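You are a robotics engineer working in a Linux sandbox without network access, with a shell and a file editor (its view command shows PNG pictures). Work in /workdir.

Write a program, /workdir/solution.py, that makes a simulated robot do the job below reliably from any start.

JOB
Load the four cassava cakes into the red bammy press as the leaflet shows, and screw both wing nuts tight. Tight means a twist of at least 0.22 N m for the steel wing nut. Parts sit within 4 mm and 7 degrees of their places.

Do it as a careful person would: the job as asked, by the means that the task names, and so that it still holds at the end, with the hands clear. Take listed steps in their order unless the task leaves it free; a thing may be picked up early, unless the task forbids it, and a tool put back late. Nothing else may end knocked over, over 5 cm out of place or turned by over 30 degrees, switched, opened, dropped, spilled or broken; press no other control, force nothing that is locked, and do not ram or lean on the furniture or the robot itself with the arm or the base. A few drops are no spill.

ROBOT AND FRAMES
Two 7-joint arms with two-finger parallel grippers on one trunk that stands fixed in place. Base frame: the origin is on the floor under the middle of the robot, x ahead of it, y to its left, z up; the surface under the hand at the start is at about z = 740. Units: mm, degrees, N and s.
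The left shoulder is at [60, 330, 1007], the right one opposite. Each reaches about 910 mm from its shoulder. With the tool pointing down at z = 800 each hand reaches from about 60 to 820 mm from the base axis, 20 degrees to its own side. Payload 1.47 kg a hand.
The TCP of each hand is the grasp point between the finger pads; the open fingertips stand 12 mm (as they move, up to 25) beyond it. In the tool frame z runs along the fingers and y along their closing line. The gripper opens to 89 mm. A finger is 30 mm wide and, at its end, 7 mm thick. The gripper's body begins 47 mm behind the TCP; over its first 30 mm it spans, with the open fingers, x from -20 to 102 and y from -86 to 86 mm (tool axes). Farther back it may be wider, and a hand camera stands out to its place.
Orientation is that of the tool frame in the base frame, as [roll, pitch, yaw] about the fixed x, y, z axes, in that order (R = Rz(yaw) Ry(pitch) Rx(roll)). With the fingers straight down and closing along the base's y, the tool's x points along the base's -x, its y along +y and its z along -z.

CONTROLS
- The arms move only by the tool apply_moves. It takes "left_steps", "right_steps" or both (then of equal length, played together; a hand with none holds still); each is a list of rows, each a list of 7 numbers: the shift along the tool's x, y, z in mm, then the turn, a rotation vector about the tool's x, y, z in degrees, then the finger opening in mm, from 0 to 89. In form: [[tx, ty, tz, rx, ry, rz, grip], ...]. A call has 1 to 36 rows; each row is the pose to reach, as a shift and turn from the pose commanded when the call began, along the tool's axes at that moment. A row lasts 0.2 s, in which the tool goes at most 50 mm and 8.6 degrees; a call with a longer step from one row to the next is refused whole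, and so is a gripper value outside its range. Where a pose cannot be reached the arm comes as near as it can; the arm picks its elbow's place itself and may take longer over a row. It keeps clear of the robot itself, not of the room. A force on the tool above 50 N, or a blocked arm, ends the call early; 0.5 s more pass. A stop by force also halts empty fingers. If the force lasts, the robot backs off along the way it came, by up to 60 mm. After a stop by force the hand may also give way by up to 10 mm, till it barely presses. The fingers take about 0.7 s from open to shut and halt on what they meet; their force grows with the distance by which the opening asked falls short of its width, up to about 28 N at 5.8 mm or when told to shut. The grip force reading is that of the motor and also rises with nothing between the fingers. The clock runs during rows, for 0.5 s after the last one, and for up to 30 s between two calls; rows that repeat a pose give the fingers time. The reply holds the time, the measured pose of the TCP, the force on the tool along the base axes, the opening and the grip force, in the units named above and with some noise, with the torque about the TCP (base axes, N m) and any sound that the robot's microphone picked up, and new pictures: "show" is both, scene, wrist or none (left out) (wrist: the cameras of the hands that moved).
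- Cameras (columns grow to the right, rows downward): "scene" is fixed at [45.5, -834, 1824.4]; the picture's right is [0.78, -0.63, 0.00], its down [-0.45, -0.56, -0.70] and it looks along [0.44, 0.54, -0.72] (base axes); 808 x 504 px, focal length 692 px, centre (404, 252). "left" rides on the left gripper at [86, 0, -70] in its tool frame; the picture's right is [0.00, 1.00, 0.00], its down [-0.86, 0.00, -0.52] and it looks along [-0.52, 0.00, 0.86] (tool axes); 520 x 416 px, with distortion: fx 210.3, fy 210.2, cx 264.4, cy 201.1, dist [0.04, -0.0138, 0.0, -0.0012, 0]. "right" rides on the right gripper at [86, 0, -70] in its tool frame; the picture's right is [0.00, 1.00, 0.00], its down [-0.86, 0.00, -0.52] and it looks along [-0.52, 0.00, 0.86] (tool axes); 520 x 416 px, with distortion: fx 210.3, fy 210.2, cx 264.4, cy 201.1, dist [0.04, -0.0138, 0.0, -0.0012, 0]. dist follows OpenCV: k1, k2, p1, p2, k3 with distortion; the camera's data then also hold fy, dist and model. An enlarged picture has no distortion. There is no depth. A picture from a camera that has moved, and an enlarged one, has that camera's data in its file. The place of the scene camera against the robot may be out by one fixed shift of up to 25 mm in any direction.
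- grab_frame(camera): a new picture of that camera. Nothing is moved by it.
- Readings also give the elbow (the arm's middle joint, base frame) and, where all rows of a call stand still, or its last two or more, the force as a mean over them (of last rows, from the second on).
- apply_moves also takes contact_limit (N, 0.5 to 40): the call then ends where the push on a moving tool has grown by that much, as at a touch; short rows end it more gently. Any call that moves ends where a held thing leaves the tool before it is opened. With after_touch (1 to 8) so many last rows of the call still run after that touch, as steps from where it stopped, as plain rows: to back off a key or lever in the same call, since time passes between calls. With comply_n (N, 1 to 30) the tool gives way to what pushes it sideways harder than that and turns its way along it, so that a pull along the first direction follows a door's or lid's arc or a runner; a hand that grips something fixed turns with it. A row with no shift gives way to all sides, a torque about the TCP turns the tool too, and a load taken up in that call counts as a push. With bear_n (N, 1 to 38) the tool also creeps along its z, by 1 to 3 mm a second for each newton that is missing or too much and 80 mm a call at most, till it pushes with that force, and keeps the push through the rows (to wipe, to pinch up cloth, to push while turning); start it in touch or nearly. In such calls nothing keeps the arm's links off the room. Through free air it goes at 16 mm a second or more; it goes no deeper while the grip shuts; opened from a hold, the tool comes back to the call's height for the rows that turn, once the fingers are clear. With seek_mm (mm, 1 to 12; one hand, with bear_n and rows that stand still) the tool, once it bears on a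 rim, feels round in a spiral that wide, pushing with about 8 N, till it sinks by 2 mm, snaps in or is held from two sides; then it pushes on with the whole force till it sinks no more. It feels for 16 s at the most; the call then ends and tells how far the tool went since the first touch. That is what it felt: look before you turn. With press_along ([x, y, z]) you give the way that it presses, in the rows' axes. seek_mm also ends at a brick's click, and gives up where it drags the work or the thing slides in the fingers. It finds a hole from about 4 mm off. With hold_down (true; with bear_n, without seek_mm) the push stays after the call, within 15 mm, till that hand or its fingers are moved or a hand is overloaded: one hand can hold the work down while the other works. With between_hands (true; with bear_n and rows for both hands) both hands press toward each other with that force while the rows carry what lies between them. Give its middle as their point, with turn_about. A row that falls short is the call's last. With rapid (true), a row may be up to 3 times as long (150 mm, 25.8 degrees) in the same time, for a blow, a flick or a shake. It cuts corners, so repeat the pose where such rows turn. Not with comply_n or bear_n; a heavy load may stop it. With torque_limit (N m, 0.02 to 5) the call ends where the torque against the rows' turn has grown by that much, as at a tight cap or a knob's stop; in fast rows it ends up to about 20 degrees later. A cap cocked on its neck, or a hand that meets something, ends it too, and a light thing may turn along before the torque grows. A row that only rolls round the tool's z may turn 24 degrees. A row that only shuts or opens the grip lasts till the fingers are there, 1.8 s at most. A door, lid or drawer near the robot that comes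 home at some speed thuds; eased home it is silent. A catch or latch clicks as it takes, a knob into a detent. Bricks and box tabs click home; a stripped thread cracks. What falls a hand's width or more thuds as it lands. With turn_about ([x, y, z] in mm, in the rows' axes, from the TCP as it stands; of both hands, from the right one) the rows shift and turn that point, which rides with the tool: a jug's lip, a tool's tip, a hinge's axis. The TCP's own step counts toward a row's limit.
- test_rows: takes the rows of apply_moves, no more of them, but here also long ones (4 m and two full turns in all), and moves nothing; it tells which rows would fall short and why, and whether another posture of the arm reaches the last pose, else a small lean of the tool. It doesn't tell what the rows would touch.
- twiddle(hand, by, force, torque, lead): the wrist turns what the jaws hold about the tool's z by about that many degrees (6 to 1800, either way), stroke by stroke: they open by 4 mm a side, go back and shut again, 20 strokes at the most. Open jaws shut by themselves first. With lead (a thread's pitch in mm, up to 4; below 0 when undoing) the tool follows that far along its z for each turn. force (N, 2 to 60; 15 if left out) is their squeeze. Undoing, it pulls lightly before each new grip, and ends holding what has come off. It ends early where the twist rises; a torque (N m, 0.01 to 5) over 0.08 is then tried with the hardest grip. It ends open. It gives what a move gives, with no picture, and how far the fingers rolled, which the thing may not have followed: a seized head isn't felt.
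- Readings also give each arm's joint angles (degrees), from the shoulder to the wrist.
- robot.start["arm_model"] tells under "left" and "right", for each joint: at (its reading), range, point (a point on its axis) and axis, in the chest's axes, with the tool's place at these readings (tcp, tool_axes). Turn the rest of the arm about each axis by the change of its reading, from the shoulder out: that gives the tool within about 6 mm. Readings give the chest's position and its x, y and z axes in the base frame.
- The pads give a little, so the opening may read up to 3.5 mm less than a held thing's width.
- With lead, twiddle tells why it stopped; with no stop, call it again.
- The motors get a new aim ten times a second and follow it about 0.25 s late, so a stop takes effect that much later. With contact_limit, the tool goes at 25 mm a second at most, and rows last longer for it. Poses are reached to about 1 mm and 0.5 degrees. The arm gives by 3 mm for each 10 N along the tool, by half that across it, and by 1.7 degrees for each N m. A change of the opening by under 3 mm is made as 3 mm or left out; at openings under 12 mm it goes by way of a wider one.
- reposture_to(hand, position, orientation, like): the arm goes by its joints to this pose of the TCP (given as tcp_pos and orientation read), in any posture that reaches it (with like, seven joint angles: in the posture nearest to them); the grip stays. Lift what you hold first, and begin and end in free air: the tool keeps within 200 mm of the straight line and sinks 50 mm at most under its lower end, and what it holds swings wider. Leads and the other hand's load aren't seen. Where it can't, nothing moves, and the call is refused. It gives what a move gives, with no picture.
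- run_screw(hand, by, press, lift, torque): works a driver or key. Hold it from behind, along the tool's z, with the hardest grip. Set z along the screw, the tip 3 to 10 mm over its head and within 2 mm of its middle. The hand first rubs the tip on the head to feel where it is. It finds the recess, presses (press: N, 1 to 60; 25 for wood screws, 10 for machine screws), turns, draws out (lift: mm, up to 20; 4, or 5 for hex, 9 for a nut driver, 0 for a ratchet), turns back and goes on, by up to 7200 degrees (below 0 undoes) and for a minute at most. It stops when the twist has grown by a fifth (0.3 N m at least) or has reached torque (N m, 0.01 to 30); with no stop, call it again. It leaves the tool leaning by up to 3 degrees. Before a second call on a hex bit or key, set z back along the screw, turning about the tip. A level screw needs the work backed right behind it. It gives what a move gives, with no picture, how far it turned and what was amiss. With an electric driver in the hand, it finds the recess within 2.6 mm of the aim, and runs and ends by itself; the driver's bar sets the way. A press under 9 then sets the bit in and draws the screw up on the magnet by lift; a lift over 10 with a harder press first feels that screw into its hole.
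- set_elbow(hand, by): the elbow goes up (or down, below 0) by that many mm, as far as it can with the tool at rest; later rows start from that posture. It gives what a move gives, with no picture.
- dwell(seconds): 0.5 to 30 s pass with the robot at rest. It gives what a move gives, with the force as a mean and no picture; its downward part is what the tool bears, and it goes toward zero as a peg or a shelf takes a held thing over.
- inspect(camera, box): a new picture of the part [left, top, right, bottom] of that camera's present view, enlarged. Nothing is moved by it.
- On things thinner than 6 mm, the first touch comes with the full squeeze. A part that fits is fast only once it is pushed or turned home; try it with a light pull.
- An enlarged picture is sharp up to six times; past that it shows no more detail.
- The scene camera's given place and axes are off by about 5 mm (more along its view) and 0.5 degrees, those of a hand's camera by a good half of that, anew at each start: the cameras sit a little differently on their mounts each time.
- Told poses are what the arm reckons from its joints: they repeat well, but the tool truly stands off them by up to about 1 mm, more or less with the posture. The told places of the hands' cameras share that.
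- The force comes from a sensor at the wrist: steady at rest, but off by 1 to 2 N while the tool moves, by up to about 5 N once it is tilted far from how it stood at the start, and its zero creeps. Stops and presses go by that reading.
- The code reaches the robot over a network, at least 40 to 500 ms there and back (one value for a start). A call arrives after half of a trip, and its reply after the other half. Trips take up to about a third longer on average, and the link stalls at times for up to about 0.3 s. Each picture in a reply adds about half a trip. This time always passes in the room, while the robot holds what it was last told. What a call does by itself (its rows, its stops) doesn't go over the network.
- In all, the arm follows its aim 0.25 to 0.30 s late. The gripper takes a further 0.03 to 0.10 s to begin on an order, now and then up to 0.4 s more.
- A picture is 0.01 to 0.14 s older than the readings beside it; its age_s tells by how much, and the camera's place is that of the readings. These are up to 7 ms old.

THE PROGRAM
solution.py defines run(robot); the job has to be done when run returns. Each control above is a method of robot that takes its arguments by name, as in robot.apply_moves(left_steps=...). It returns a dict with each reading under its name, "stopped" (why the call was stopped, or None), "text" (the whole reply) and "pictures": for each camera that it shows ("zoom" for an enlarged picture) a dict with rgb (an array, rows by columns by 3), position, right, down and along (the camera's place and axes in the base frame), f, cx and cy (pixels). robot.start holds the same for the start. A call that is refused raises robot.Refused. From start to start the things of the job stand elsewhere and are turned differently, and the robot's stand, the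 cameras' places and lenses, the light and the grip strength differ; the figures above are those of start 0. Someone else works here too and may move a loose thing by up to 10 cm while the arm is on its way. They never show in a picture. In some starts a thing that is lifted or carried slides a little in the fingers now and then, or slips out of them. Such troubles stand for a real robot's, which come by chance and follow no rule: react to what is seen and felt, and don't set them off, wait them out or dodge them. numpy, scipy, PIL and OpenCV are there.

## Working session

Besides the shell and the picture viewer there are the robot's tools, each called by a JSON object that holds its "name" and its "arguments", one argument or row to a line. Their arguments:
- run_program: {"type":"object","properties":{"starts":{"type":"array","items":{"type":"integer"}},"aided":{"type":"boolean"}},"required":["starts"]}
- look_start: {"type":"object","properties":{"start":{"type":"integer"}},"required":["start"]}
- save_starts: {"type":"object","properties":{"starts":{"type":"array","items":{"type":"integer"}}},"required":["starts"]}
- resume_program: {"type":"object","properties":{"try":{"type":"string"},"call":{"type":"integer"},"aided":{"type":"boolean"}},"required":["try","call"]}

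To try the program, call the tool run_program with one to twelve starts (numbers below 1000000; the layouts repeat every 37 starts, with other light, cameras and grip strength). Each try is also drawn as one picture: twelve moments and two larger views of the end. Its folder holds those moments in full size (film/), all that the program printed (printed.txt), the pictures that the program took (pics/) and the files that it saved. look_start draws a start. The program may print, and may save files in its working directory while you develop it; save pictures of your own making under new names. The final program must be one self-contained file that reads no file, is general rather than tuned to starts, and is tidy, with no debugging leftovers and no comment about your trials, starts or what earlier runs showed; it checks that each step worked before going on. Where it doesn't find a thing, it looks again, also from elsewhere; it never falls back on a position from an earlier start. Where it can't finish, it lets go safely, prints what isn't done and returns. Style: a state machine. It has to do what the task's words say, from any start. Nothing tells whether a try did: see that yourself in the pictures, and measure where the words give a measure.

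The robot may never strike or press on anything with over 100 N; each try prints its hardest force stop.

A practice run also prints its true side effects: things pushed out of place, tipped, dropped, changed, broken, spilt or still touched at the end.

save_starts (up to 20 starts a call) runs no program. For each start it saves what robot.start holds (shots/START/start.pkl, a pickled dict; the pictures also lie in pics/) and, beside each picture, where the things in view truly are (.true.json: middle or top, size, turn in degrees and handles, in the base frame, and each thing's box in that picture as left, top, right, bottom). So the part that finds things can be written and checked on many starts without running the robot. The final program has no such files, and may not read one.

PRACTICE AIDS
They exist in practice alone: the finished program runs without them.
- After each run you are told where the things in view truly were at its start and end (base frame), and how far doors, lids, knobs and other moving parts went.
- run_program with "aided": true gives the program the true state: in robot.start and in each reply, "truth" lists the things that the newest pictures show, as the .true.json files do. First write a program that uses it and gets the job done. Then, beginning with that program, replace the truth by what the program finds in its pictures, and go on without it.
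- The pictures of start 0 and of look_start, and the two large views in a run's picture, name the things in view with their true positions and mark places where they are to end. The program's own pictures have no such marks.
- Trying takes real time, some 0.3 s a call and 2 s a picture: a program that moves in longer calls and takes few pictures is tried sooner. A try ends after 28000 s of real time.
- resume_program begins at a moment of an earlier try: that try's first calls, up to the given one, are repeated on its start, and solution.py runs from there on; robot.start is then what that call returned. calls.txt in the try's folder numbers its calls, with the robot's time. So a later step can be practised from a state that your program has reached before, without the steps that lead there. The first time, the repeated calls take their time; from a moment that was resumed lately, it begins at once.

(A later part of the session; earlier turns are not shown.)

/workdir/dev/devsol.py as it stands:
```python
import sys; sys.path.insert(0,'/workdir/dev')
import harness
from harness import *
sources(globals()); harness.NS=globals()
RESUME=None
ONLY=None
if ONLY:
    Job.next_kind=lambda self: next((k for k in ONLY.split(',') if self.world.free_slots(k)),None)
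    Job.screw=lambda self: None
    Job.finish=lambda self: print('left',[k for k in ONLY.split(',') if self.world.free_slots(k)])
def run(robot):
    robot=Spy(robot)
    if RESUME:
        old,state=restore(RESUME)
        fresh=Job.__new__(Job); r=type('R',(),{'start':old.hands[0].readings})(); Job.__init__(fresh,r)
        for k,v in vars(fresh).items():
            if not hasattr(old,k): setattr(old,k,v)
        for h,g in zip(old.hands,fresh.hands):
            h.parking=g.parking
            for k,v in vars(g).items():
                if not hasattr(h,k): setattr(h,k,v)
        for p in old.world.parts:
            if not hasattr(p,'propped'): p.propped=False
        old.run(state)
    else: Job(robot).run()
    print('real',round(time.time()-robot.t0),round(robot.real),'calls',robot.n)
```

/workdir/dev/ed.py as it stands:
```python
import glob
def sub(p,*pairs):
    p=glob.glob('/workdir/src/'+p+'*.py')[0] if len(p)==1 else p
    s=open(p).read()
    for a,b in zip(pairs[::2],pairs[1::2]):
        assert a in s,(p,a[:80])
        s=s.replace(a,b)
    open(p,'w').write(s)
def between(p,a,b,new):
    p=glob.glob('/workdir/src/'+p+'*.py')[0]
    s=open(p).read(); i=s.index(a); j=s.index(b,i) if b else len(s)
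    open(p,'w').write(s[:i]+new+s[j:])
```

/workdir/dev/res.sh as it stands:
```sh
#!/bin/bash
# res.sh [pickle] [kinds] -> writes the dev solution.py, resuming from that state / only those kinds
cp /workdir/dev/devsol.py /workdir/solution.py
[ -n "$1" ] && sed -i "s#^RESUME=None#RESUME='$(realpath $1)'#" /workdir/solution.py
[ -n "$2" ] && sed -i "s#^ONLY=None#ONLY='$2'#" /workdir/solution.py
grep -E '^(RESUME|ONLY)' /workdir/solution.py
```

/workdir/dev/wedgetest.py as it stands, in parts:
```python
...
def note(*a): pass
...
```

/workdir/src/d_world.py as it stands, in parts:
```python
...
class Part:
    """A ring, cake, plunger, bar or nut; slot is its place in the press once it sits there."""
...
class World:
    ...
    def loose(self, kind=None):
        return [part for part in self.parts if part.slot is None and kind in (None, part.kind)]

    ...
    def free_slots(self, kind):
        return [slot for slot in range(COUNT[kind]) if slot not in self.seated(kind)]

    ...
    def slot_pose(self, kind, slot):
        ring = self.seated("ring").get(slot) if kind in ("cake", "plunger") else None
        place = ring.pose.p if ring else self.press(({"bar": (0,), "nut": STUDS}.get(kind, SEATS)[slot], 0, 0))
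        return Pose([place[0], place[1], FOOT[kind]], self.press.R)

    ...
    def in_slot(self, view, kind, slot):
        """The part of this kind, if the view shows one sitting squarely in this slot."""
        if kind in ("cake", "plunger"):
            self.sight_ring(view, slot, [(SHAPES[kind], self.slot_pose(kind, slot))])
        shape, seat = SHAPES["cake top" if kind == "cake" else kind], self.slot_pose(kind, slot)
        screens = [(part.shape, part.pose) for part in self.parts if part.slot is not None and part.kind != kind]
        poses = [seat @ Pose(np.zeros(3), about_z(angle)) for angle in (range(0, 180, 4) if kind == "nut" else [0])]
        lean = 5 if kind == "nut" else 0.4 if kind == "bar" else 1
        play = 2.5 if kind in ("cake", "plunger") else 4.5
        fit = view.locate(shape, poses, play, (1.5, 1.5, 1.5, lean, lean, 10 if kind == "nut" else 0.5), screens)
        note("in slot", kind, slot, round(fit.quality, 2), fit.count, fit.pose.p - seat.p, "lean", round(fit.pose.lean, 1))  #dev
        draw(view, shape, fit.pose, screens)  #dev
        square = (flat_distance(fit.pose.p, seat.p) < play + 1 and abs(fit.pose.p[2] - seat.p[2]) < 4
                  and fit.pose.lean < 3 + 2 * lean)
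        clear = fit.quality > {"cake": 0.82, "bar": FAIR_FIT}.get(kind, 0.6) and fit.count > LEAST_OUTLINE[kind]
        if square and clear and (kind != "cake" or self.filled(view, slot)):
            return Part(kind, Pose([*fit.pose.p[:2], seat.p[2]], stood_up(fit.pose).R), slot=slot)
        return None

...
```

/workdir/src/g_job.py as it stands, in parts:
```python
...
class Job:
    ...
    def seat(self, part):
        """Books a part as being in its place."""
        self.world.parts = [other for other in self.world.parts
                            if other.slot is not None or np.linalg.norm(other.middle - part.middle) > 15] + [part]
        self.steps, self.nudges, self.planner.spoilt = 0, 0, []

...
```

{"name": "run_program", "arguments": {
  "starts": [222,223,224,225,226,228,230,232,235,237,239,241],
  "aided": true
}}

```text
start 222: the program ran to its end; ended at 165 s after 65 calls; force stops 0; side effects: none; picture: runs/035_start222/film.png
truly, at the start (base frame, mm): press ring middle [602.0, 244.0, 758.0], turned 135.0 degrees; cassava cake middle [616.0, -384.0, 755.0], turned -90.0 degrees; wooden plunger middle [659.0, 132.0, 760.0], turned -44.0 degrees; press ring middle [437.0, 197.0, 758.0], turned -73.0 degrees; cassava cake middle [616.0, -464.0, 755.0], turned -90.0 degrees; wooden plunger middle [722.0, -33.0, 760.0], turned -78.0 degrees; press ring middle [707.0, 251.0, 758.0], turned 71.0 degrees; cassava cake middle [696.0, -384.0, 755.0], turned -90.0 degrees; wooden plunger middle [711.0, -121.0, 760.0], turned -113.0 degrees; press ring middle [498.0, 281.0, 758.0], turned -44.0 degrees; cassava cake middle [696.0, -464.0, 755.0], turned -90.0 degrees; wooden plunger middle [673.0, -193.0, 760.0], turned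 -79.0 degrees; press bar middle [467.0, -141.0, 749.0], turned -91.0 degrees; steel wing nut middle [728.0, 122.0, 751.0], turned -105.0 degrees; steel wing nut middle [708.0, -256.0, 751.0], turned -90.0 degrees
truly, at the end (base frame, mm): press ring middle [602.0, 244.0, 758.0], turned 135.0 degrees; cassava cake middle [616.0, -384.0, 755.0], turned -90.0 degrees; wooden plunger middle [659.0, 132.0, 760.0], turned -44.0 degrees; press ring middle [437.0, 197.0, 758.0], turned -73.0 degrees; cassava cake middle [616.0, -464.0, 755.0], turned -90.0 degrees; wooden plunger middle [722.0, -33.0, 760.0], turned -78.0 degrees; press ring middle [707.0, 251.0, 758.0], turned 71.0 degrees; cassava cake middle [696.0, -384.0, 755.0], turned -90.0 degrees; wooden plunger middle [711.0, -121.0, 760.0], turned -113.0 degrees; press ring middle [498.0, 281.0, 758.0], turned -44.0 degrees; cassava cake middle [696.0, -464.0, 755.0], turned -90.0 degrees; wooden plunger middle [673.0, -193.0, 760.0], turned -79.0 degrees; press bar middle [467.0, -141.0, 749.0], turned -91.0 degrees; steel wing nut middle [593.0, 82.0, 859.0], turned -114.0 degrees; steel wing nut middle [593.0, -224.0, 858.0], turned -90.0 degrees; leaflet middle [892.0, -71.0, 873.0], turned -90.0 degrees
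left []
real 177 112 calls 65

start 223: the program ran to its end; ended at 211 s after 79 calls; force stops 0; side effects: none; picture: runs/035_start223/film.png
truly, at the start (base frame, mm): press ring middle [460.0, 217.0, 758.0], turned 165.0 degrees; cassava cake middle [597.0, -437.0, 755.0], turned -111.0 degrees; wooden plunger middle [801.0, 112.0, 760.0], turned 154.0 degrees; press ring middle [640.0, 84.0, 758.0], turned -92.0 degrees; cassava cake middle [568.0, -512.0, 755.0], turned -111.0 degrees; wooden plunger middle [546.0, 30.0, 760.0], turned -106.0 degrees; press ring middle [723.0, 225.0, 758.0], turned -168.0 degrees; cassava cake middle [671.0, -466.0, 755.0], turned -111.0 degrees; wooden plunger middle [746.0, -169.0, 760.0], turned -75.0 degrees; press ring middle [538.0, 150.0, 758.0], turned 148.0 degrees; cassava cake middle [643.0, -540.0, 755.0], turned -111.0 degrees; wooden plunger middle [786.0, -303.0, 760.0], turned -119.0 degrees; press bar middle [487.0, -240.0, 749.0], turned 83.0 degrees; steel wing nut middle [750.0, 64.0, 749.0], turned -83.0 degrees; steel wing nut middle [725.0, -348.0, 751.0], turned -85.0 degrees
truly, at the end (base frame, mm): press ring middle [460.0, 217.0, 758.0], turned 165.0 degrees; cassava cake middle [597.0, -437.0, 755.0], turned -111.0 degrees; wooden plunger middle [801.0, 112.0, 760.0], turned 154.0 degrees; press ring middle [640.0, 84.0, 758.0], turned -92.0 degrees; cassava cake middle [568.0, -512.0, 755.0], turned -111.0 degrees; wooden plunger middle [546.0, 30.0, 760.0], turned -106.0 degrees; press ring middle [723.0, 225.0, 758.0], turned -168.0 degrees; cassava cake middle [671.0, -466.0, 755.0], turned -111.0 degrees; wooden plunger middle [746.0, -169.0, 760.0],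 turned -75.0 degrees; press ring middle [538.0, 150.0, 758.0], turned 148.0 degrees; cassava cake middle [643.0, -540.0, 755.0], turned -111.0 degrees; wooden plunger middle [786.0, -303.0, 760.0], turned -119.0 degrees; press bar middle [487.0, -240.0, 749.0], turned 83.0 degrees; steel wing nut middle [664.0, 12.0, 859.0], turned -40.0 degrees; steel wing nut middle [664.0, -294.0, 858.0], turned -80.0 degrees; leaflet middle [949.0, -127.0, 873.0], turned -87.0 degrees
left []
real 216 148 calls 79

start 224: the program ran to its end; ended at 206 s after 81 calls; force stops 0; side effects: none; picture: runs/035_start224/film.png
truly, at the start (base frame, mm): press ring middle [418.0, 190.0, 758.0], turned -44.0 degrees; cassava cake middle [559.0, -435.0, 755.0], turned -118.0 degrees; wooden plunger middle [686.0, 30.0, 760.0], turned -91.0 degrees; press ring middle [502.0, 79.0, 758.0], turned -72.0 degrees; cassava cake middle [522.0, -506.0, 755.0], turned -118.0 degrees; wooden plunger middle [744.0, 118.0, 760.0], turned -21.0 degrees; press ring middle [573.0, 273.0, 758.0], turned -170.0 degrees; cassava cake middle [630.0, -473.0, 755.0], turned -118.0 degrees; wooden plunger middle [740.0, -115.0, 760.0], turned -59.0 degrees; press ring middle [681.0, 169.0, 758.0], turned 145.0 degrees; cassava cake middle [593.0, -543.0, 755.0], turned -118.0 degrees; wooden plunger middle [709.0, -286.0, 760.0], turned -95.0 degrees; press bar middle [429.0, -227.0, 749.0], turned 86.0 degrees; steel wing nut middle [759.0, 192.0, 749.0], turned -41.0 degrees; steel wing nut middle [674.0, -346.0, 751.0], turned -72.0 degrees
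truly, at the end (base frame, mm): press ring middle [418.0, 190.0, 758.0], turned -44.0 degrees; cassava cake middle [559.0, -435.0, 755.0], turned -118.0 degrees; wooden plunger middle [686.0, 30.0, 760.0], turned -91.0 degrees; press ring middle [502.0, 79.0, 758.0], turned -72.0 degrees; cassava cake middle [522.0, -506.0, 755.0], turned -118.0 degrees; wooden plunger middle [744.0, 118.0, 760.0], turned -21.0 degrees; press ring middle [573.0, 273.0, 758.0], turned -170.0 degrees; cassava cake middle [630.0, -473.0, 755.0], turned -118.0 degrees; wooden plunger middle [740.0, -115.0, 760.0], turned -59.0 degrees; press ring middle [681.0, 169.0, 758.0], turned 145.0 degrees; cassava cake middle [593.0, -543.0, 755.0], turned -118.0 degrees; wooden plunger middle [709.0, -286.0, 760.0], turned -95.0 degrees; press bar middle [429.0, -227.0, 749.0], turned 86.0 degrees; steel wing nut middle [593.0, 12.0, 859.0], turned -30.0 degrees; steel wing nut middle [593.0, -294.0, 858.0], turned -61.0 degrees; blue enamel tray middle [576.0, -489.0, 746.0], turned -118.0 degrees
left []
real 222 144 calls 81

start 225: the program ran to its end; ended at 269 s after 102 calls; force stops 0; side effects: none; picture: runs/035_start225/film.png
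truly, at the start (base frame, mm): press ring middle [480.0, 267.0, 758.0], turned 132.0 degrees; cassava cake middle [550.0, -336.0, 755.0], turned -84.0 degrees; wooden plunger middle [676.0, 87.0, 760.0], turned -75.0 degrees; press ring middle [563.0, 172.0, 758.0], turned -3.0 degrees; cassava cake middle [558.0, -416.0, 755.0], turned -84.0 degrees; wooden plunger middle [723.0, -26.0, 760.0], turned -61.0 degrees; press ring middle [605.0, 254.0, 758.0], turned 123.0 degrees; cassava cake middle [630.0, -328.0, 755.0], turned -84.0 degrees; wooden plunger middle [675.0, -95.0, 760.0], turned -78.0 degrees; press ring middle [764.0, 204.0, 758.0], turned -32.0 degrees; cassava cake middle [638.0, -408.0, 755.0], turned -84.0 degrees; wooden plunger middle [679.0, -198.0, 760.0], turned -78.0 degrees; press bar middle [473.0, 5.0, 749.0], turned -72.0 degrees; steel wing nut middle [826.0, 306.0, 749.0], turned -84.0 degrees; steel wing nut middle [737.0, -274.0, 751.0], turned -75.0 degrees
truly, at the end (base frame, mm): press ring middle [480.0, 267.0, 758.0], turned 132.0 degrees; cassava cake middle [550.0, -336.0, 755.0], turned -84.0 degrees; wooden plunger middle [676.0, 87.0, 760.0], turned -75.0 degrees; press ring middle [563.0, 172.0, 758.0], turned -3.0 degrees; cassava cake middle [558.0, -416.0, 755.0], turned -84.0 degrees; wooden plunger middle [723.0, -26.0, 760.0], turned -61.0 degrees; press ring middle [605.0, 254.0, 758.0], turned 123.0 degrees; cassava cake middle [630.0, -328.0, 755.0], turned -84.0 degrees; wooden plunger middle [675.0, -95.0, 760.0], turned -78.0 degrees; press ring middle [764.0, 204.0, 758.0], turned -32.0 degrees; cassava cake middle [638.0, -408.0, 755.0], turned -84.0 degrees; wooden plunger middle [679.0, -198.0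, 760.0], turned -78.0 degrees; press bar middle [473.0, 5.0, 749.0], turned -72.0 degrees; steel wing nut middle [593.0, 82.0, 859.0], turned -61.0 degrees; steel wing nut middle [593.0, -224.0, 858.0], turned -60.0 degrees; leaflet middle [892.0, -71.0, 873.0], turned -90.0 degrees
Step 'fetch' did not work out: the fingers missed the nut
left []
real 263 199 calls 102

start 226: the program ran to its end; ended at 220 s after 87 calls; force stops 0; side effects: none; picture: runs/035_start226/film.png
truly, at the start (base frame, mm): press ring middle [674.0, 148.0, 758.0], turned -150.0 degrees; cassava cake middle [614.0, -441.0, 755.0], turned -106.0 degrees; wooden plunger middle [703.0, -32.0, 760.0], turned -105.0 degrees; press ring middle [597.0, 107.0, 758.0], turned 2.0 degrees; cassava cake middle [592.0, -518.0, 755.0], turned -106.0 degrees; wooden plunger middle [791.0, 86.0, 760.0], turned -172.0 degrees; press ring middle [756.0, 187.0, 758.0], turned 34.0 degrees; cassava cake middle [691.0, -463.0, 755.0], turned -106.0 degrees; wooden plunger middle [535.0, -327.0, 760.0], turned 44.0 degrees; press ring middle [658.0, 42.0, 758.0], turned -111.0 degrees; cassava cake middle [669.0, -540.0, 755.0], turned -106.0 degrees; wooden plunger middle [439.0, -351.0, 760.0], turned 64.0 degrees; press bar middle [482.0, -95.0, 749.0], turned -88.0 degrees; steel wing nut middle [539.0, 183.0, 749.0], turned -160.0 degrees; steel wing nut middle [752.0, -376.0, 751.0], turned -67.0 degrees
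truly, at the end (base frame, mm): press ring middle [674.0, 148.0, 758.0], turned -150.0 degrees; cassava cake middle [614.0, -441.0, 755.0], turned -106.0 degrees; wooden plunger middle [703.0, -32.0, 760.0], turned -105.0 degrees; press ring middle [597.0, 107.0, 758.0], turned 2.0 degrees; cassava cake middle [592.0, -518.0, 755.0], turned -106.0 degrees; wooden plunger middle [791.0, 86.0, 760.0], turned -172.0 degrees; press ring middle [756.0, 187.0, 758.0], turned 34.0 degrees; cassava cake middle [691.0, -463.0, 755.0], turned -106.0 degrees; wooden plunger middle [535.0, -327.0, 760.0], turned 44.0 degrees; press ring middle [658.0, 42.0, 758.0], turned -111.0 degrees; cassava cake middle [669.0, -540.0, 755.0], turned -106.0 degrees; wooden plunger middle [439.0, -351.0, 760.0], turned 64.0 degrees; press bar middle [482.0, -95.0, 749.0], turned -88.0 degrees; steel wing nut middle [628.0, -24.0, 859.0], turned 149.0 degrees; steel wing nut middle [628.0, -330.0, 858.0], turned -60.0 degrees; blue enamel tray middle [642.0, -491.0, 746.0], turned -106.0 degrees
left []
real 207 156 calls 87

start 228: the program ran to its end; ended at 214 s after 100 calls; force stops 0; side effects: none; picture: runs/035_start228/film.png
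truly, at the start (base frame, mm): press ring middle [373.0, 29.0, 758.0], turned 83.0 degrees; cassava cake middle [620.0, -506.0, 755.0], turned -99.0 degrees; wooden plunger middle [821.0, 106.0, 760.0], turned 81.0 degrees; press ring middle [608.0, 23.0, 758.0], turned -157.0 degrees; cassava cake middle [607.0, -585.0, 755.0], turned -99.0 degrees; wooden plunger middle [664.0, -310.0, 760.0], turned -77.0 degrees; press ring middle [594.0, 246.0, 758.0], turned -137.0 degrees; cassava cake middle [699.0, -519.0, 755.0], turned -99.0 degrees; wooden plunger middle [714.0, -135.0, 760.0], turned -65.0 degrees; press ring middle [685.0, 68.0, 758.0], turned 16.0 degrees; cassava cake middle [686.0, -598.0, 755.0], turned -99.0 degrees; wooden plunger middle [677.0, -56.0, 760.0], turned -94.0 degrees; press bar middle [467.0, -306.0, 749.0], turned 111.0 degrees; steel wing nut middle [486.0, -147.0, 749.0], turned -169.0 degrees; steel wing nut middle [717.0, -405.0, 751.0], turned -93.0 degrees
truly, at the end (base frame, mm): press ring middle [373.0, 29.0, 758.0], turned 83.0 degrees; cassava cake middle [620.0, -506.0, 755.0], turned -99.0 degrees; wooden plunger middle [821.0, 106.0, 760.0], turned 81.0 degrees; press ring middle [608.0, 23.0, 758.0], turned -157.0 degrees; cassava cake middle [607.0, -585.0, 755.0], turned -99.0 degrees; wooden plunger middle [664.0, -310.0, 760.0], turned -77.0 degrees; press ring middle [594.0, 246.0, 758.0], turned -137.0 degrees; cassava cake middle [699.0, -519.0, 755.0], turned -99.0 degrees; wooden plunger middle [714.0, -135.0, 760.0], turned -65.0 degrees; press ring middle [685.0, 68.0, 758.0], turned 16.0 degrees; cassava cake middle [686.0, -598.0, 755.0], turned -99.0 degrees; wooden plunger middle [677.0, -56.0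, 760.0], turned -94.0 degrees; press bar middle [467.0, -306.0, 749.0], turned 111.0 degrees; steel wing nut middle [593.0, -365.0, 858.0], turned 121.0 degrees; steel wing nut middle [593.0, -59.0, 859.0], turned -59.0 degrees; blue enamel tray middle [653.0, -552.0, 746.0], turned -99.0 degrees
left []
real 240 164 calls 100

start 230: the program ran to its end; ended at 195 s after 83 calls; force stops 0; side effects: none; picture: runs/035_start230/film.png
truly, at the start (base frame, mm): press ring middle [582.0, -54.0, 758.0], turned 59.0 degrees; cassava cake middle [648.0, -390.0, 755.0], turned -104.0 degrees; wooden plunger middle [813.0, 178.0, 760.0], turned -4.0 degrees; press ring middle [562.0, 115.0, 758.0], turned -162.0 degrees; cassava cake middle [629.0, -468.0, 755.0], turned -104.0 degrees; wooden plunger middle [800.0, -70.0, 760.0], turned -86.0 degrees; press ring middle [582.0, 266.0, 758.0], turned -15.0 degrees; cassava cake middle [726.0, -410.0, 755.0], turned -104.0 degrees; wooden plunger middle [464.0, -270.0, 760.0], turned -17.0 degrees; press ring middle [676.0, 127.0, 758.0], turned -124.0 degrees; cassava cake middle [707.0, -487.0, 755.0], turned -104.0 degrees; wooden plunger middle [734.0, -255.0, 760.0], turned -78.0 degrees; press bar middle [486.0, -99.0, 749.0], turned -53.0 degrees; steel wing nut middle [778.0, 58.0, 749.0], turned -128.0 degrees; steel wing nut middle [785.0, -329.0, 751.0], turned -89.0 degrees
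truly, at the end (base frame, mm): press ring middle [582.0, -54.0, 758.0], turned 59.0 degrees; cassava cake middle [648.0, -390.0, 755.0], turned -104.0 degrees; wooden plunger middle [813.0, 178.0, 760.0], turned -4.0 degrees; press ring middle [562.0, 115.0, 758.0], turned -162.0 degrees; cassava cake middle [629.0, -468.0, 755.0], turned -104.0 degrees; wooden plunger middle [800.0, -70.0, 760.0], turned -86.0 degrees; press ring middle [582.0, 266.0, 758.0], turned -15.0 degrees; cassava cake middle [726.0, -410.0, 755.0], turned -104.0 degrees; wooden plunger middle [464.0, -270.0, 760.0], turned -17.0 degrees; press ring middle [676.0, 127.0, 758.0], turned -124.0 degrees; cassava cake middle [707.0, -487.0, 755.0], turned -104.0 degrees; wooden plunger middle [734.0, -255.0, 760.0], turned -78.0 degrees; press bar middle [486.0, -99.0, 749.0], turned -53.0 degrees; steel wing nut middle [663.0, 12.0, 859.0], turned -140.0 degrees; steel wing nut middle [664.0, -294.0, 858.0], turned -81.0 degrees; leaflet middle [962.0, -141.0, 873.0], turned -90.0 degrees
left []
real 225 155 calls 83

start 232: the program ran to its end; ended at 204 s after 85 calls; force stops 0; side effects: none; picture: runs/035_start232/film.png
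truly, at the start (base frame, mm): press ring middle [574.0, -19.0, 758.0], turned 105.0 degrees; cassava cake middle [551.0, -499.0, 755.0], turned -90.0 degrees; wooden plunger middle [735.0, -90.0, 760.0], turned -85.0 degrees; press ring middle [540.0, 117.0, 758.0], turned 165.0 degrees; cassava cake middle [551.0, -579.0, 755.0], turned -90.0 degrees; wooden plunger middle [781.0, -161.0, 760.0], turned -115.0 degrees; press ring middle [749.0, 190.0, 758.0], turned -51.0 degrees; cassava cake middle [631.0, -500.0, 755.0], turned -90.0 degrees; wooden plunger middle [754.0, -237.0, 760.0], turned -81.0 degrees; press ring middle [791.0, 18.0, 758.0], turned -78.0 degrees; cassava cake middle [631.0, -580.0, 755.0], turned -90.0 degrees; wooden plunger middle [769.0, -324.0, 760.0], turned -90.0 degrees; press bar middle [484.0, -138.0, 749.0], turned -57.0 degrees; steel wing nut middle [628.0, 148.0, 749.0], turned 72.0 degrees; steel wing nut middle [778.0, -399.0, 751.0], turned -123.0 degrees; blue enamel tray middle [591.0, -540.0, 746.0], turned -90.0 degrees
truly, at the end (base frame, mm): press ring middle [574.0, -19.0, 758.0], turned 105.0 degrees; cassava cake middle [551.0, -499.0, 755.0], turned -90.0 degrees; wooden plunger middle [735.0, -90.0, 760.0], turned -85.0 degrees; press ring middle [540.0, 117.0, 758.0], turned 165.0 degrees; cassava cake middle [551.0, -579.0, 755.0], turned -90.0 degrees; wooden plunger middle [781.0, -161.0, 760.0], turned -115.0 degrees; press ring middle [749.0, 190.0, 758.0], turned -51.0 degrees; cassava cake middle [631.0, -500.0, 755.0], turned -90.0 degrees; wooden plunger middle [754.0, -237.0, 760.0], turned -81.0 degrees; press ring middle [791.0, 18.0, 758.0], turned -78.0 degrees; cassava cake middle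 [631.0, -580.0, 755.0], turned -90.0 degrees; wooden plunger middle [801.0, -261.0, 760.0], turned -92.0 degrees; press bar middle [484.0, -138.0, 749.0], turned -57.0 degrees; steel wing nut middle [664.0, -59.0, 859.0], turned 38.0 degrees; steel wing nut middle [664.0, -365.0, 858.0], turned -121.0 degrees; blue enamel tray middle [591.0, -540.0, 746.0], turned -90.0 degrees
left []
real 233 155 calls 85

start 235: the program ran to its end; ended at 214 s after 89 calls; force stops 0; side effects: none; picture: runs/035_start235/film.png
truly, at the start (base frame, mm): press ring middle [553.0, 127.0, 758.0], turned 90.0 degrees; cassava cake middle [695.0, -472.0, 755.0], turned -73.0 degrees; wooden plunger middle [764.0, 27.0, 760.0], turned 131.0 degrees; press ring middle [707.0, 274.0, 758.0], turned 65.0 degrees; cassava cake middle [718.0, -549.0, 755.0], turned -73.0 degrees; wooden plunger middle [748.0, 179.0, 760.0], turned 32.0 degrees; press ring middle [611.0, 208.0, 758.0], turned 18.0 degrees; cassava cake middle [771.0, -449.0, 755.0], turned -73.0 degrees; wooden plunger middle [781.0, -100.0, 760.0], turned -74.0 degrees; press ring middle [677.0, 69.0, 758.0], turned 77.0 degrees; cassava cake middle [795.0, -525.0, 755.0], turned -73.0 degrees; wooden plunger middle [743.0, -236.0, 760.0], turned -112.0 degrees; press bar middle [532.0, -153.0, 749.0], turned -89.0 degrees; steel wing nut middle [854.0, 146.0, 749.0], turned 38.0 degrees; steel wing nut middle [779.0, -326.0, 751.0], turned -90.0 degrees
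truly, at the end (base frame, mm): press ring middle [553.0, 127.0, 758.0], turned 90.0 degrees; cassava cake middle [695.0, -472.0, 755.0], turned -73.0 degrees; wooden plunger middle [764.0, 27.0, 760.0], turned 131.0 degrees; press ring middle [707.0, 274.0, 758.0], turned 65.0 degrees; cassava cake middle [718.0, -549.0, 755.0], turned -73.0 degrees; wooden plunger middle [748.0, 179.0, 760.0], turned 32.0 degrees; press ring middle [611.0, 208.0, 758.0], turned 18.0 degrees; cassava cake middle [771.0, -449.0, 755.0], turned -73.0 degrees; wooden plunger middle [781.0, -100.0, 760.0], turned -74.0 degrees; press ring middle [677.0, 69.0, 758.0], turned 77.0 degrees; cassava cake middle [795.0, -525.0, 755.0], turned -73.0 degrees; wooden plunger middle [743.0, -236.0, 760.0], turned -112.0 degrees; press bar middle [532.0, -153.0, 749.0], turned -89.0 degrees; steel wing nut middle [664.0, 12.0, 859.0], turned 30.0 degrees; steel wing nut middle [664.0, -294.0, 858.0], turned -90.0 degrees; leaflet middle [961.0, -139.0, 873.0], turned -90.0 degrees
left []
real 222 150 calls 89

start 237: the program ran to its end; ended at 227 s after 92 calls; force stops 0; side effects: none; picture: runs/035_start237/film.png
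truly, at the start (base frame, mm): press ring middle [528.0, 76.0, 758.0], turned 132.0 degrees; cassava cake middle [599.0, -589.0, 755.0], turned -115.0 degrees; wooden plunger middle [530.0, -78.0, 760.0], turned 97.0 degrees; press ring middle [603.0, 32.0, 758.0], turned -97.0 degrees; cassava cake middle [564.0, -661.0, 755.0], turned -115.0 degrees; wooden plunger middle [702.0, 74.0, 760.0], turned 50.0 degrees; press ring middle [792.0, 121.0, 758.0], turned -175.0 degrees; cassava cake middle [671.0, -623.0, 755.0], turned -115.0 degrees; wooden plunger middle [724.0, -343.0, 760.0], turned -87.0 degrees; press ring middle [691.0, -87.0, 758.0], turned -115.0 degrees; cassava cake middle [637.0, -695.0, 755.0], turned -115.0 degrees; wooden plunger middle [663.0, -390.0, 760.0], turned -117.0 degrees; press bar middle [447.0, -274.0, 749.0], turned -96.0 degrees; steel wing nut middle [659.0, -163.0, 749.0], turned 64.0 degrees; steel wing nut middle [683.0, -467.0, 751.0], turned -77.0 degrees
truly, at the end (base frame, mm): press ring middle [528.0, 76.0, 758.0], turned 132.0 degrees; cassava cake middle [599.0, -589.0, 755.0], turned -115.0 degrees; wooden plunger middle [530.0, -78.0, 760.0], turned 97.0 degrees; press ring middle [603.0, 32.0, 758.0], turned -97.0 degrees; cassava cake middle [564.0, -661.0, 755.0], turned -115.0 degrees; wooden plunger middle [702.0, 74.0, 760.0], turned 50.0 degrees; press ring middle [792.0, 121.0, 758.0], turned -175.0 degrees; cassava cake middle [671.0, -623.0, 755.0], turned -115.0 degrees; wooden plunger middle [724.0, -343.0, 760.0], turned -87.0 degrees; press ring middle [691.0, -87.0, 758.0], turned -115.0 degrees; cassava cake middle [637.0, -695.0, 755.0], turned -115.0 degrees; wooden plunger middle [663.0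, -390.0, 760.0], turned -117.0 degrees; press bar middle [447.0, -274.0, 749.0], turned -96.0 degrees; steel wing nut middle [593.0, -436.0, 858.0], turned -80.0 degrees; steel wing nut middle [593.0, -130.0, 859.0], turned -39.0 degrees; blue enamel tray middle [618.0, -642.0, 746.0], turned -115.0 degrees
left []
real 262 180 calls 92

start 239: the program ran to its end; ended at 225 s after 96 calls; force stops 0; side effects: none; picture: runs/035_start239/film.png
truly, at the start (base frame, mm): press ring middle [710.0, 321.0, 758.0], turned 110.0 degrees; cassava cake middle [504.0, -376.0, 755.0], turned -124.0 degrees; wooden plunger middle [569.0, 94.0, 760.0], turned -120.0 degrees; press ring middle [655.0, 186.0, 758.0], turned -64.0 degrees; cassava cake middle [459.0, -442.0, 755.0], turned -124.0 degrees; wooden plunger middle [645.0, 68.0, 760.0], turned 145.0 degrees; press ring middle [748.0, 245.0, 758.0], turned 138.0 degrees; cassava cake middle [570.0, -420.0, 755.0], turned -124.0 degrees; wooden plunger middle [664.0, -202.0, 760.0], turned -102.0 degrees; press ring middle [452.0, 48.0, 758.0], turned 125.0 degrees; cassava cake middle [525.0, -487.0, 755.0], turned -124.0 degrees; wooden plunger middle [702.0, -261.0, 760.0], turned -91.0 degrees; press bar middle [412.0, -185.0, 749.0], turned -116.0 degrees; steel wing nut middle [507.0, 264.0, 749.0], turned -31.0 degrees; steel wing nut middle [685.0, -329.0, 749.0], turned 128.0 degrees; blue enamel tray middle [514.0, -431.0, 746.0], turned -124.0 degrees
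truly, at the end (base frame, mm): press ring middle [710.0, 321.0, 758.0], turned 110.0 degrees; cassava cake middle [504.0, -376.0, 755.0], turned -124.0 degrees; wooden plunger middle [569.0, 94.0, 760.0], turned -120.0 degrees; press ring middle [655.0, 186.0, 758.0], turned -64.0 degrees; wooden plunger middle [645.0, 68.0, 760.0], turned 145.0 degrees; press ring middle [748.0, 245.0, 758.0], turned 138.0 degrees; cassava cake middle [570.0, -420.0, 755.0], turned -124.0 degrees; wooden plunger middle [664.0, -202.0, 760.0], turned -102.0 degrees; press ring middle [452.0, 48.0, 758.0], turned 125.0 degrees; cassava cake middle [525.0, -487.0, 755.0], turned -124.0 degrees; wooden plunger middle [702.0, -261.0, 760.0], turned -91.0 degrees; press bar middle [412.0, -185.0, 749.0], turned -116.0 degrees; steel wing nut middle [593.0, 12.0, 859.0], turned -49.0 degrees; steel wing nut middle [593.0, -294.0, 858.0], turned 150.0 degrees; blue enamel tray middle [514.0, -431.0, 746.0], turned -124.0 degrees; leaflet middle [892.0, -141.0, 873.0], turned -90.0 degrees
left []
real 258 170 calls 96

start 241: the program ran to its end; ended at 250 s after 94 calls; force stops 0; side effects: none; picture: runs/035_start241/film.png
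truly, at the start (base frame, mm): press ring middle [469.0, 89.0, 758.0], turned 125.0 degrees; cassava cake middle [604.0, -401.0, 755.0], turned -58.0 degrees; wooden plunger middle [726.0, 69.0, 760.0], turned -142.0 degrees; press ring middle [432.0, 170.0, 758.0], turned 104.0 degrees; cassava cake middle [647.0, -468.0, 755.0], turned -58.0 degrees; wooden plunger middle [727.0, -47.0, 760.0], turned -113.0 degrees; press ring middle [664.0, 232.0, 758.0], turned 172.0 degrees; cassava cake middle [672.0, -358.0, 755.0], turned -58.0 degrees; wooden plunger middle [756.0, -126.0, 760.0], turned -85.0 degrees; press ring middle [602.0, 121.0, 758.0], turned -101.0 degrees; cassava cake middle [715.0, -426.0, 755.0], turned -58.0 degrees; wooden plunger middle [435.0, -325.0, 760.0], turned -106.0 degrees; press bar middle [528.0, -106.0, 749.0], turned -90.0 degrees; steel wing nut middle [762.0, 174.0, 749.0], turned -82.0 degrees; steel wing nut middle [723.0, -251.0, 749.0], turned 140.0 degrees
truly, at the end (base frame, mm): press ring middle [469.0, 89.0, 758.0], turned 125.0 degrees; cassava cake middle [604.0, -401.0, 755.0], turned -58.0 degrees; wooden plunger middle [726.0, 69.0, 760.0], turned -142.0 degrees; press ring middle [432.0, 170.0, 758.0], turned 104.0 degrees; cassava cake middle [647.0, -468.0, 755.0], turned -58.0 degrees; wooden plunger middle [727.0, -47.0, 760.0], turned -113.0 degrees; press ring middle [664.0, 232.0, 758.0], turned 172.0 degrees; cassava cake middle [672.0, -358.0, 755.0], turned -58.0 degrees; wooden plunger middle [756.0, -126.0, 760.0], turned -85.0 degrees; press ring middle [602.0, 121.0, 758.0], turned -101.0 degrees; cassava cake middle [715.0, -426.0, 755.0], turned -58.0 degrees; wooden plunger middle [435.0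, -325.0, 760.0], turned -106.0 degrees; press bar middle [528.0, -106.0, 749.0], turned -90.0 degrees; steel wing nut middle [628.0, 47.0, 859.0], turned -70.0 degrees; steel wing nut middle [628.0, -259.0, 858.0], turned 151.0 degrees; blue enamel tray middle [659.0, -413.0, 746.0], turned -58.0 degrees
left []
real 254 183 calls 94
```

```bash
cd /workdir; for d in runs/035_start*; do echo "== $d"; grep -E "forced|lowered|sought|in slot|seektext" $d/log.txt | sed -E 's/seektext.*(seek|felt|sank|held from)/ST \1/' | cut -c1-150 | tr '\n' '|' | sed -E 's/ +/ /g; s/# //g' | cut -c1-900; echo; done
```

```text
== runs/035_start222
[43] forced [-1.08 1.44 0. ]|[46] lowered: off [ 0.71 -1.44 0. ] lift 0.0|[47] seektext clock: 115.8 left_tcp_pos: [561.7, 579.9, 1057.8] left_orientation: [-180.0, 0.3, -63.6] left_force: [-0.2, -0.3, 0.1] left_mean force|[47] sought: off [ 0.81 -1.54 -0.1 ]|[50] in slot nut 0 0.9 135 [-1.64 1.9 -1.03] lean 0.6|[58] forced [1.01 1.49 0. ]|[60] lowered: off [ 0.03 -0.47 2.47] lift 0.0|[61] seektext clock: 160.0 left_tcp_pos: [593.1, 82.4, 878.4] left_orientation: [178.8, -6.0, -20.3] left_force: [-4.3, -6.5, 4.4] left_mean force: |[61] sought: off [-1.17 -0.47 1.77]|[65] in slot nut 1 0.87 143 [ 0.55 -0.17 -0.44] lean 0.8|

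== runs/035_start223
[43] forced [ 1.19 -1.35 0. ]|[45] lowered: off [ 0.26 -0.13 2.65] lift 0.0|[46] seektext clock: 126.3 left_tcp_pos: [561.6, 580.1, 1058.7] left_orientation: [179.9, 0.2, -63.6] left_force: [-0.1, -0.2, 0.2] left_mean force:|[46] sought: off [-1.34 1.57 -0.55]|[49] in slot nut 0 0.91 136 [-0.5 -0.64 -0.63] lean 1.0|[70] forced [-1.3 -0.05 0. ]|[75] lowered: off [ 1.07 -0.39 1.43] lift 0.0|[76] seektext clock: 206.5 left_tcp_pos: [662.6, 10.7, 874.2] left_orientation: [-179.5, -0.1, 50.3] left_force: [0.4, -0.3, 0.9] left_mean force: [|[76] sought: off [ 1.17 -0.39 -0.17]|[79] in slot nut 1 0.84 135 [-0.96 -0.32 0.23] lean 0.9|

== runs/035_start224
[46] forced [0. 0. 0.]|[48] lowered: off [-0.05 0.12 -0.23] lift 0.0|[49] seektext clock: 127.1 left_tcp_pos: [558.4, 580.2, 1057.6] left_orientation: [179.9, -0.1, -63.1] left_force: [-0.4, 0.1, 0.2] left_mean force:|[49] sought: off [-0.85 0.02 -0.23]|[52] in slot nut 0 0.9 136 [-3.01 0.63 -0.65] lean 1.2|[74] forced [0.49 1.2 0. ]|[77] lowered: off [0.17 0.11 2.24] lift 0.0|[78] seektext clock: 202.6 left_tcp_pos: [594.0, 13.5, 875.4] left_orientation: [179.3, -0.2, 60.3] left_force: [0.0, 0.0, 0.6] left_mean force: [-1|[78] sought: off [-0.33 -1.19 -0.26]|[81] in slot nut 1 0.9 135 [ 0.37 -0.47 -0.51] lean 0.8|

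== runs/035_start225
[43] forced [-0.05 1.3 0. ]|[45] lowered: off [ 0.76 -0.75 -0.2 ] lift 0.0|[46] seektext clock: 121.7 left_tcp_pos: [559.8, 580.0, 1057.0] left_orientation: [-179.8, -0.1, -63.2] left_force: [-0.2, 0.2, 0.0] left_mean force|[46] sought: off [ 0.66 -0.75 -0.3 ]|[49] in slot nut 0 0.92 135 [-0.22 -1.94 -0.79] lean 0.5|[62] in slot nut 1 0.0 0 [0. 0. 0.] lean 0.0|[95] forced [-0. 0. 0.]|[98] lowered: off [0.05 0.52 0.76] lift 0.0|[99] seektext clock: 263.6 left_tcp_pos: [594.8, 83.7, 874.6] left_orientation: [179.9, -0.9, 29.7] left_force: [0.6, -0.2, 0.3] left_mean force: [-|[99] sought: off [ 0.75 0.92 -1.14]|[102] in slot nut 1 0.91 135 [ 0.27 -0.26 -0.11] lean 1.1|

== runs/035_start226
[45] forced [-1.63 -0.77 0. ]|[50] lowered: off [ 0.61 -0.31 2.5 ] lift 0.0|[51] seektext clock: 124.6 left_tcp_pos: [560.9, 580.1, 1057.9] left_orientation: [179.8, 0.1, -63.4] left_force: [-0.1, 0.0, -0.1] left_mean force:|[51] sought: off [ 1.91 0.69 -0.7 ]|[54] in slot nut 0 0.93 135 [ 2.5 0.34 -0.89] lean 0.8|[77] forced [0.42 0.68 0. ]|[82] lowered: off [-0.18 -0.14 0.42] lift 0.0|[83] seektext clock: 214.7 left_tcp_pos: [627.6, -23.4, 874.7] left_orientation: [-179.5, -0.3, -119.1] left_force: [13.1, -0.9, 1.4] left_mean forc|[83] sought: off [-0.28 -0.24 -0.68]|[87] in slot nut 1 0.89 136 [0.41 0.26 0.54] lean 1.0|

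== runs/035_start228
[44] forced [-0.9 -0.94 0. ]|[49] lowered: off [ 0.13 -0.11 2.3 ] lift 0.0|[50] seektext clock: 111.3 left_tcp_pos: [559.0, 580.3, 1057.9] left_orientation: [179.8, 0.1, -63.8] left_force: [0.0, 0.0, 0.0] left_mean force: [|[50] sought: off [2.93 2.29 0.5 ]|[54] in slot nut 0 0.46 136 [ 3.01 3.44 -0.95] lean 1.3|[56] in slot nut 0 0.39 144 [ 4.23 3.54 -0.33] lean 3.1|[56] in slot nut 1 0.0 0 [0. 0. 0.] lean 0.0|[64] forced [-0. 0. 0.]|[66] lowered: off [-0.16 -0.09 0.63] lift 0.0|[67] seektext clock: 146.2 left_tcp_pos: [559.1, 580.3, 1057.8] left_orientation: [179.8, 0.1, -63.8] left_force: [0.0, -0.2, 0.0] left_mean force: |[67] sought: off [-0.26 0.01 0.23]|[70] in slot nut 1 0.87 143 [1.58 0.98 0.05] lean 0.9|[91] forced [0.75 1.63 0. ]|[96] lowered: off [-0.34 -1.09 -0.15] lift 0.0|[97] seektext clock: 210.6 left_tcp_pos: [559.2, 580.2, 1057.8] left_orientation: [179.8, 0.1, -63.8] 

== runs/035_start230
[43] forced [1.6 0.82 0. ]|[48] lowered: off [-0.14 0.49 2.12] lift 0.0|[49] seektext clock: 114.6 left_tcp_pos: [561.4, 579.5, 1059.0] left_orientation: [-179.8, 0.1, -63.5] left_force: [0.3, 0.3, 0.1] left_mean force: |[49] sought: off [-2.84 -1.41 -0.98]|[52] in slot nut 0 0.9 136 [-0.32 -0.18 -0.75] lean 0.6|[74] forced [-1.28 -0.21 0. ]|[78] lowered: off [ 1.57 -0.19 0.31] lift 0.0|[79] seektext clock: 190.0 left_tcp_pos: [661.9, 13.4, 876.9] left_orientation: [-179.5, -0.3, 129.4] left_force: [1.6, -3.7, 5.0] left_mean force: |[79] sought: off [ 0.97 0.51 -0.29]|[83] in slot nut 1 0.9 135 [0.88 0.43 0.22] lean 0.7|

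== runs/035_start232
[44] forced [-1.02 -0.81 0. ]|[49] lowered: off [ 0.92 0.36 -0.66] lift 0.0|[50] seektext clock: 125.9 left_tcp_pos: [558.9, 579.6, 1057.6] left_orientation: [-180.0, 0.0, -63.2] left_force: [0.1, 0.0, 0.0] left_mean force: |[50] sought: off [ 1.02 0.36 -0.96]|[54] in slot nut 0 0.93 136 [-1.19 0.32 -0.36] lean 1.0|[79] forced [-0.78 -1.62 0. ]|[81] lowered: off [0.69 0.37 0.81] lift 0.0|[82] seektext clock: 200.1 left_tcp_pos: [662.9, -57.2, 878.4] left_orientation: [-180.0, 10.5, 129.4] left_force: [1.2, 0.1, 0.6] left_mean force: |[82] sought: off [0.69 0.47 0.71]|[85] in slot nut 1 0.89 136 [ 0.36 -0.25 0.31] lean 0.7|

== runs/035_start235
[42] forced [-0. -0. 0.]|[45] lowered: off [-0.26 0.34 0.21] lift 0.0|[46] seektext clock: 116.2 left_tcp_pos: [560.4, 579.2, 1060.1] left_orientation: [-179.7, 0.2, -63.5] left_force: [0.0, 0.3, 0.1] left_mean force: |[46] sought: off [-0.36 0.24 0.21]|[49] in slot nut 0 0.87 135 [ 1.18 0.94 -0.97] lean 1.2|[83] forced [ 1.67 -0.68 0. ]|[85] lowered: off [-0.15 -0.38 2.79] lift 0.0|[86] seektext clock: 209.6 left_tcp_pos: [664.6, 11.1, 874.9] left_orientation: [-178.1, 0.2, 119.7] left_force: [0.7, 0.2, 1.3] left_mean force: [0|[86] sought: off [-1.45 0.22 0.29]|[89] in slot nut 1 0.89 136 [-0.46 -0.55 0.01] lean 0.9|

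== runs/035_start237
[43] forced [ 0. -0. 0.]|[48] lowered: off [0.55 0.43 0.14] lift 0.0|[49] seektext clock: 130.2 left_tcp_pos: [559.2, 579.3, 1059.2] left_orientation: [179.9, 0.1, -63.4] left_force: [-0.2, 0.3, -0.1] left_mean force:|[49] sought: off [ 0.15 0.63 -0.66]|[53] in slot nut 1 0.91 135 [ 2.18 0.23 -0.58] lean 1.0|[85] forced [-0. 0. 0.]|[88] lowered: off [ 0.17 -0.28 -0.15] lift 0.0|[89] seektext clock: 222.6 left_tcp_pos: [559.3, 579.3, 1059.1] left_orientation: [179.9, 0.1, -63.4] left_force: [-0.3, 0.4, 0.0] left_mean force: |[89] sought: off [ 0.07 -0.28 -0.15]|[92] in slot nut 0 0.89 135 [ 1.39 -0.26 -0.72] lean 0.7|

== runs/035_start239
[58] forced [-0.5 1.2 0. ]|[61] lowered: off [ 0.52 -1.2 1.45] lift 0.0|[62] seektext clock: 145.3 left_tcp_pos: [593.5, 11.5, 875.6] left_orientation: [179.6, -0.4, 40.6] left_force: [0.9, -0.1, 0.6] left_mean force: [-|[62] sought: off [ 0.52 -1.2 0.95]|[65] in slot nut 1 0.9 135 [-0.32 -0.21 -0.08] lean 0.9|[87] forced [ 0. -0. 0.]|[92] lowered: off [-0.04 0.1 0.12] lift 0.0|[93] seektext clock: 221.5 left_tcp_pos: [559.7, 580.2, 1057.1] left_orientation: [-179.9, 0.1, -63.4] left_force: [0.2, 0.1, 0.1] left_mean force: |[93] sought: off [ 0.16 0.3 -0.28]|[96] in slot nut 0 0.9 136 [ 0.9 1.04 -1.06] lean 0.8|

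== runs/035_start241
[55] forced [ 1.31 -1.24 0. ]|[60] lowered: off [ 0.14 -0.06 2.3 ] lift 0.0|[61] seektext clock: 166.1 left_tcp_pos: [629.7, 47.5, 876.5] left_orientation: [179.6, -0.3, 20.8] left_force: [-0.2, -0.1, 1.1] left_mean force: [|[61] sought: off [-1.56 1.54 0.3 ]|[64] in slot nut 1 0.91 136 [ 0.57 -0.16 -0.15] lean 0.8|[85] forced [-1.3 -0.03 0. ]|[90] lowered: off [-0.12 -0.33 2.51] lift 0.0|[91] seektext clock: 245.1 left_tcp_pos: [561.0, 579.9, 1057.5] left_orientation: [-179.8, 0.0, -63.6] left_force: [0.0, 0.1, -0.4] left_mean force:|[91] sought: off [ 1.28 0.17 -0.39]|[94] in slot nut 0 0.9 136 [ 0.07 0.37 -0.88] lean 0.5|
```

```bash
cd /workdir; python - <<'P'
import sys; sys.path.insert(0,'dev')
from ed import *
sub('d','''play = 2.5 if kind in ("cake", "plunger") else 4.5''','''play = {"cake": 2.5, "plunger": 2.5, "nut": 6.0}.get(kind, 4.5)''')
P
dev/res.sh; cat >> solution.py <<'P'
_run=run
def run(robot):
    k=int(abs(robot.start['right_tcp_pos'][0])*10)%4; print('hook',k)
    if k==0:
        _ch=Job.choose; done=[]
        def choose(self):
            if not done and len(self.world.free_slots("ring"))==1:
                done.append(1); s=self.world.free_slots("ring")[0]
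                self.world.parts.remove(self.world.loose("ring")[0])
                self.seat(Part("ring",self.world.slot_pose("ring",s),slot=s)); note("TROUBLE forced booking",s)
            return _ch(self)
        Job.choose=choose
    _run(robot)
P
```

```text
RESUME=None
ONLY=None
```

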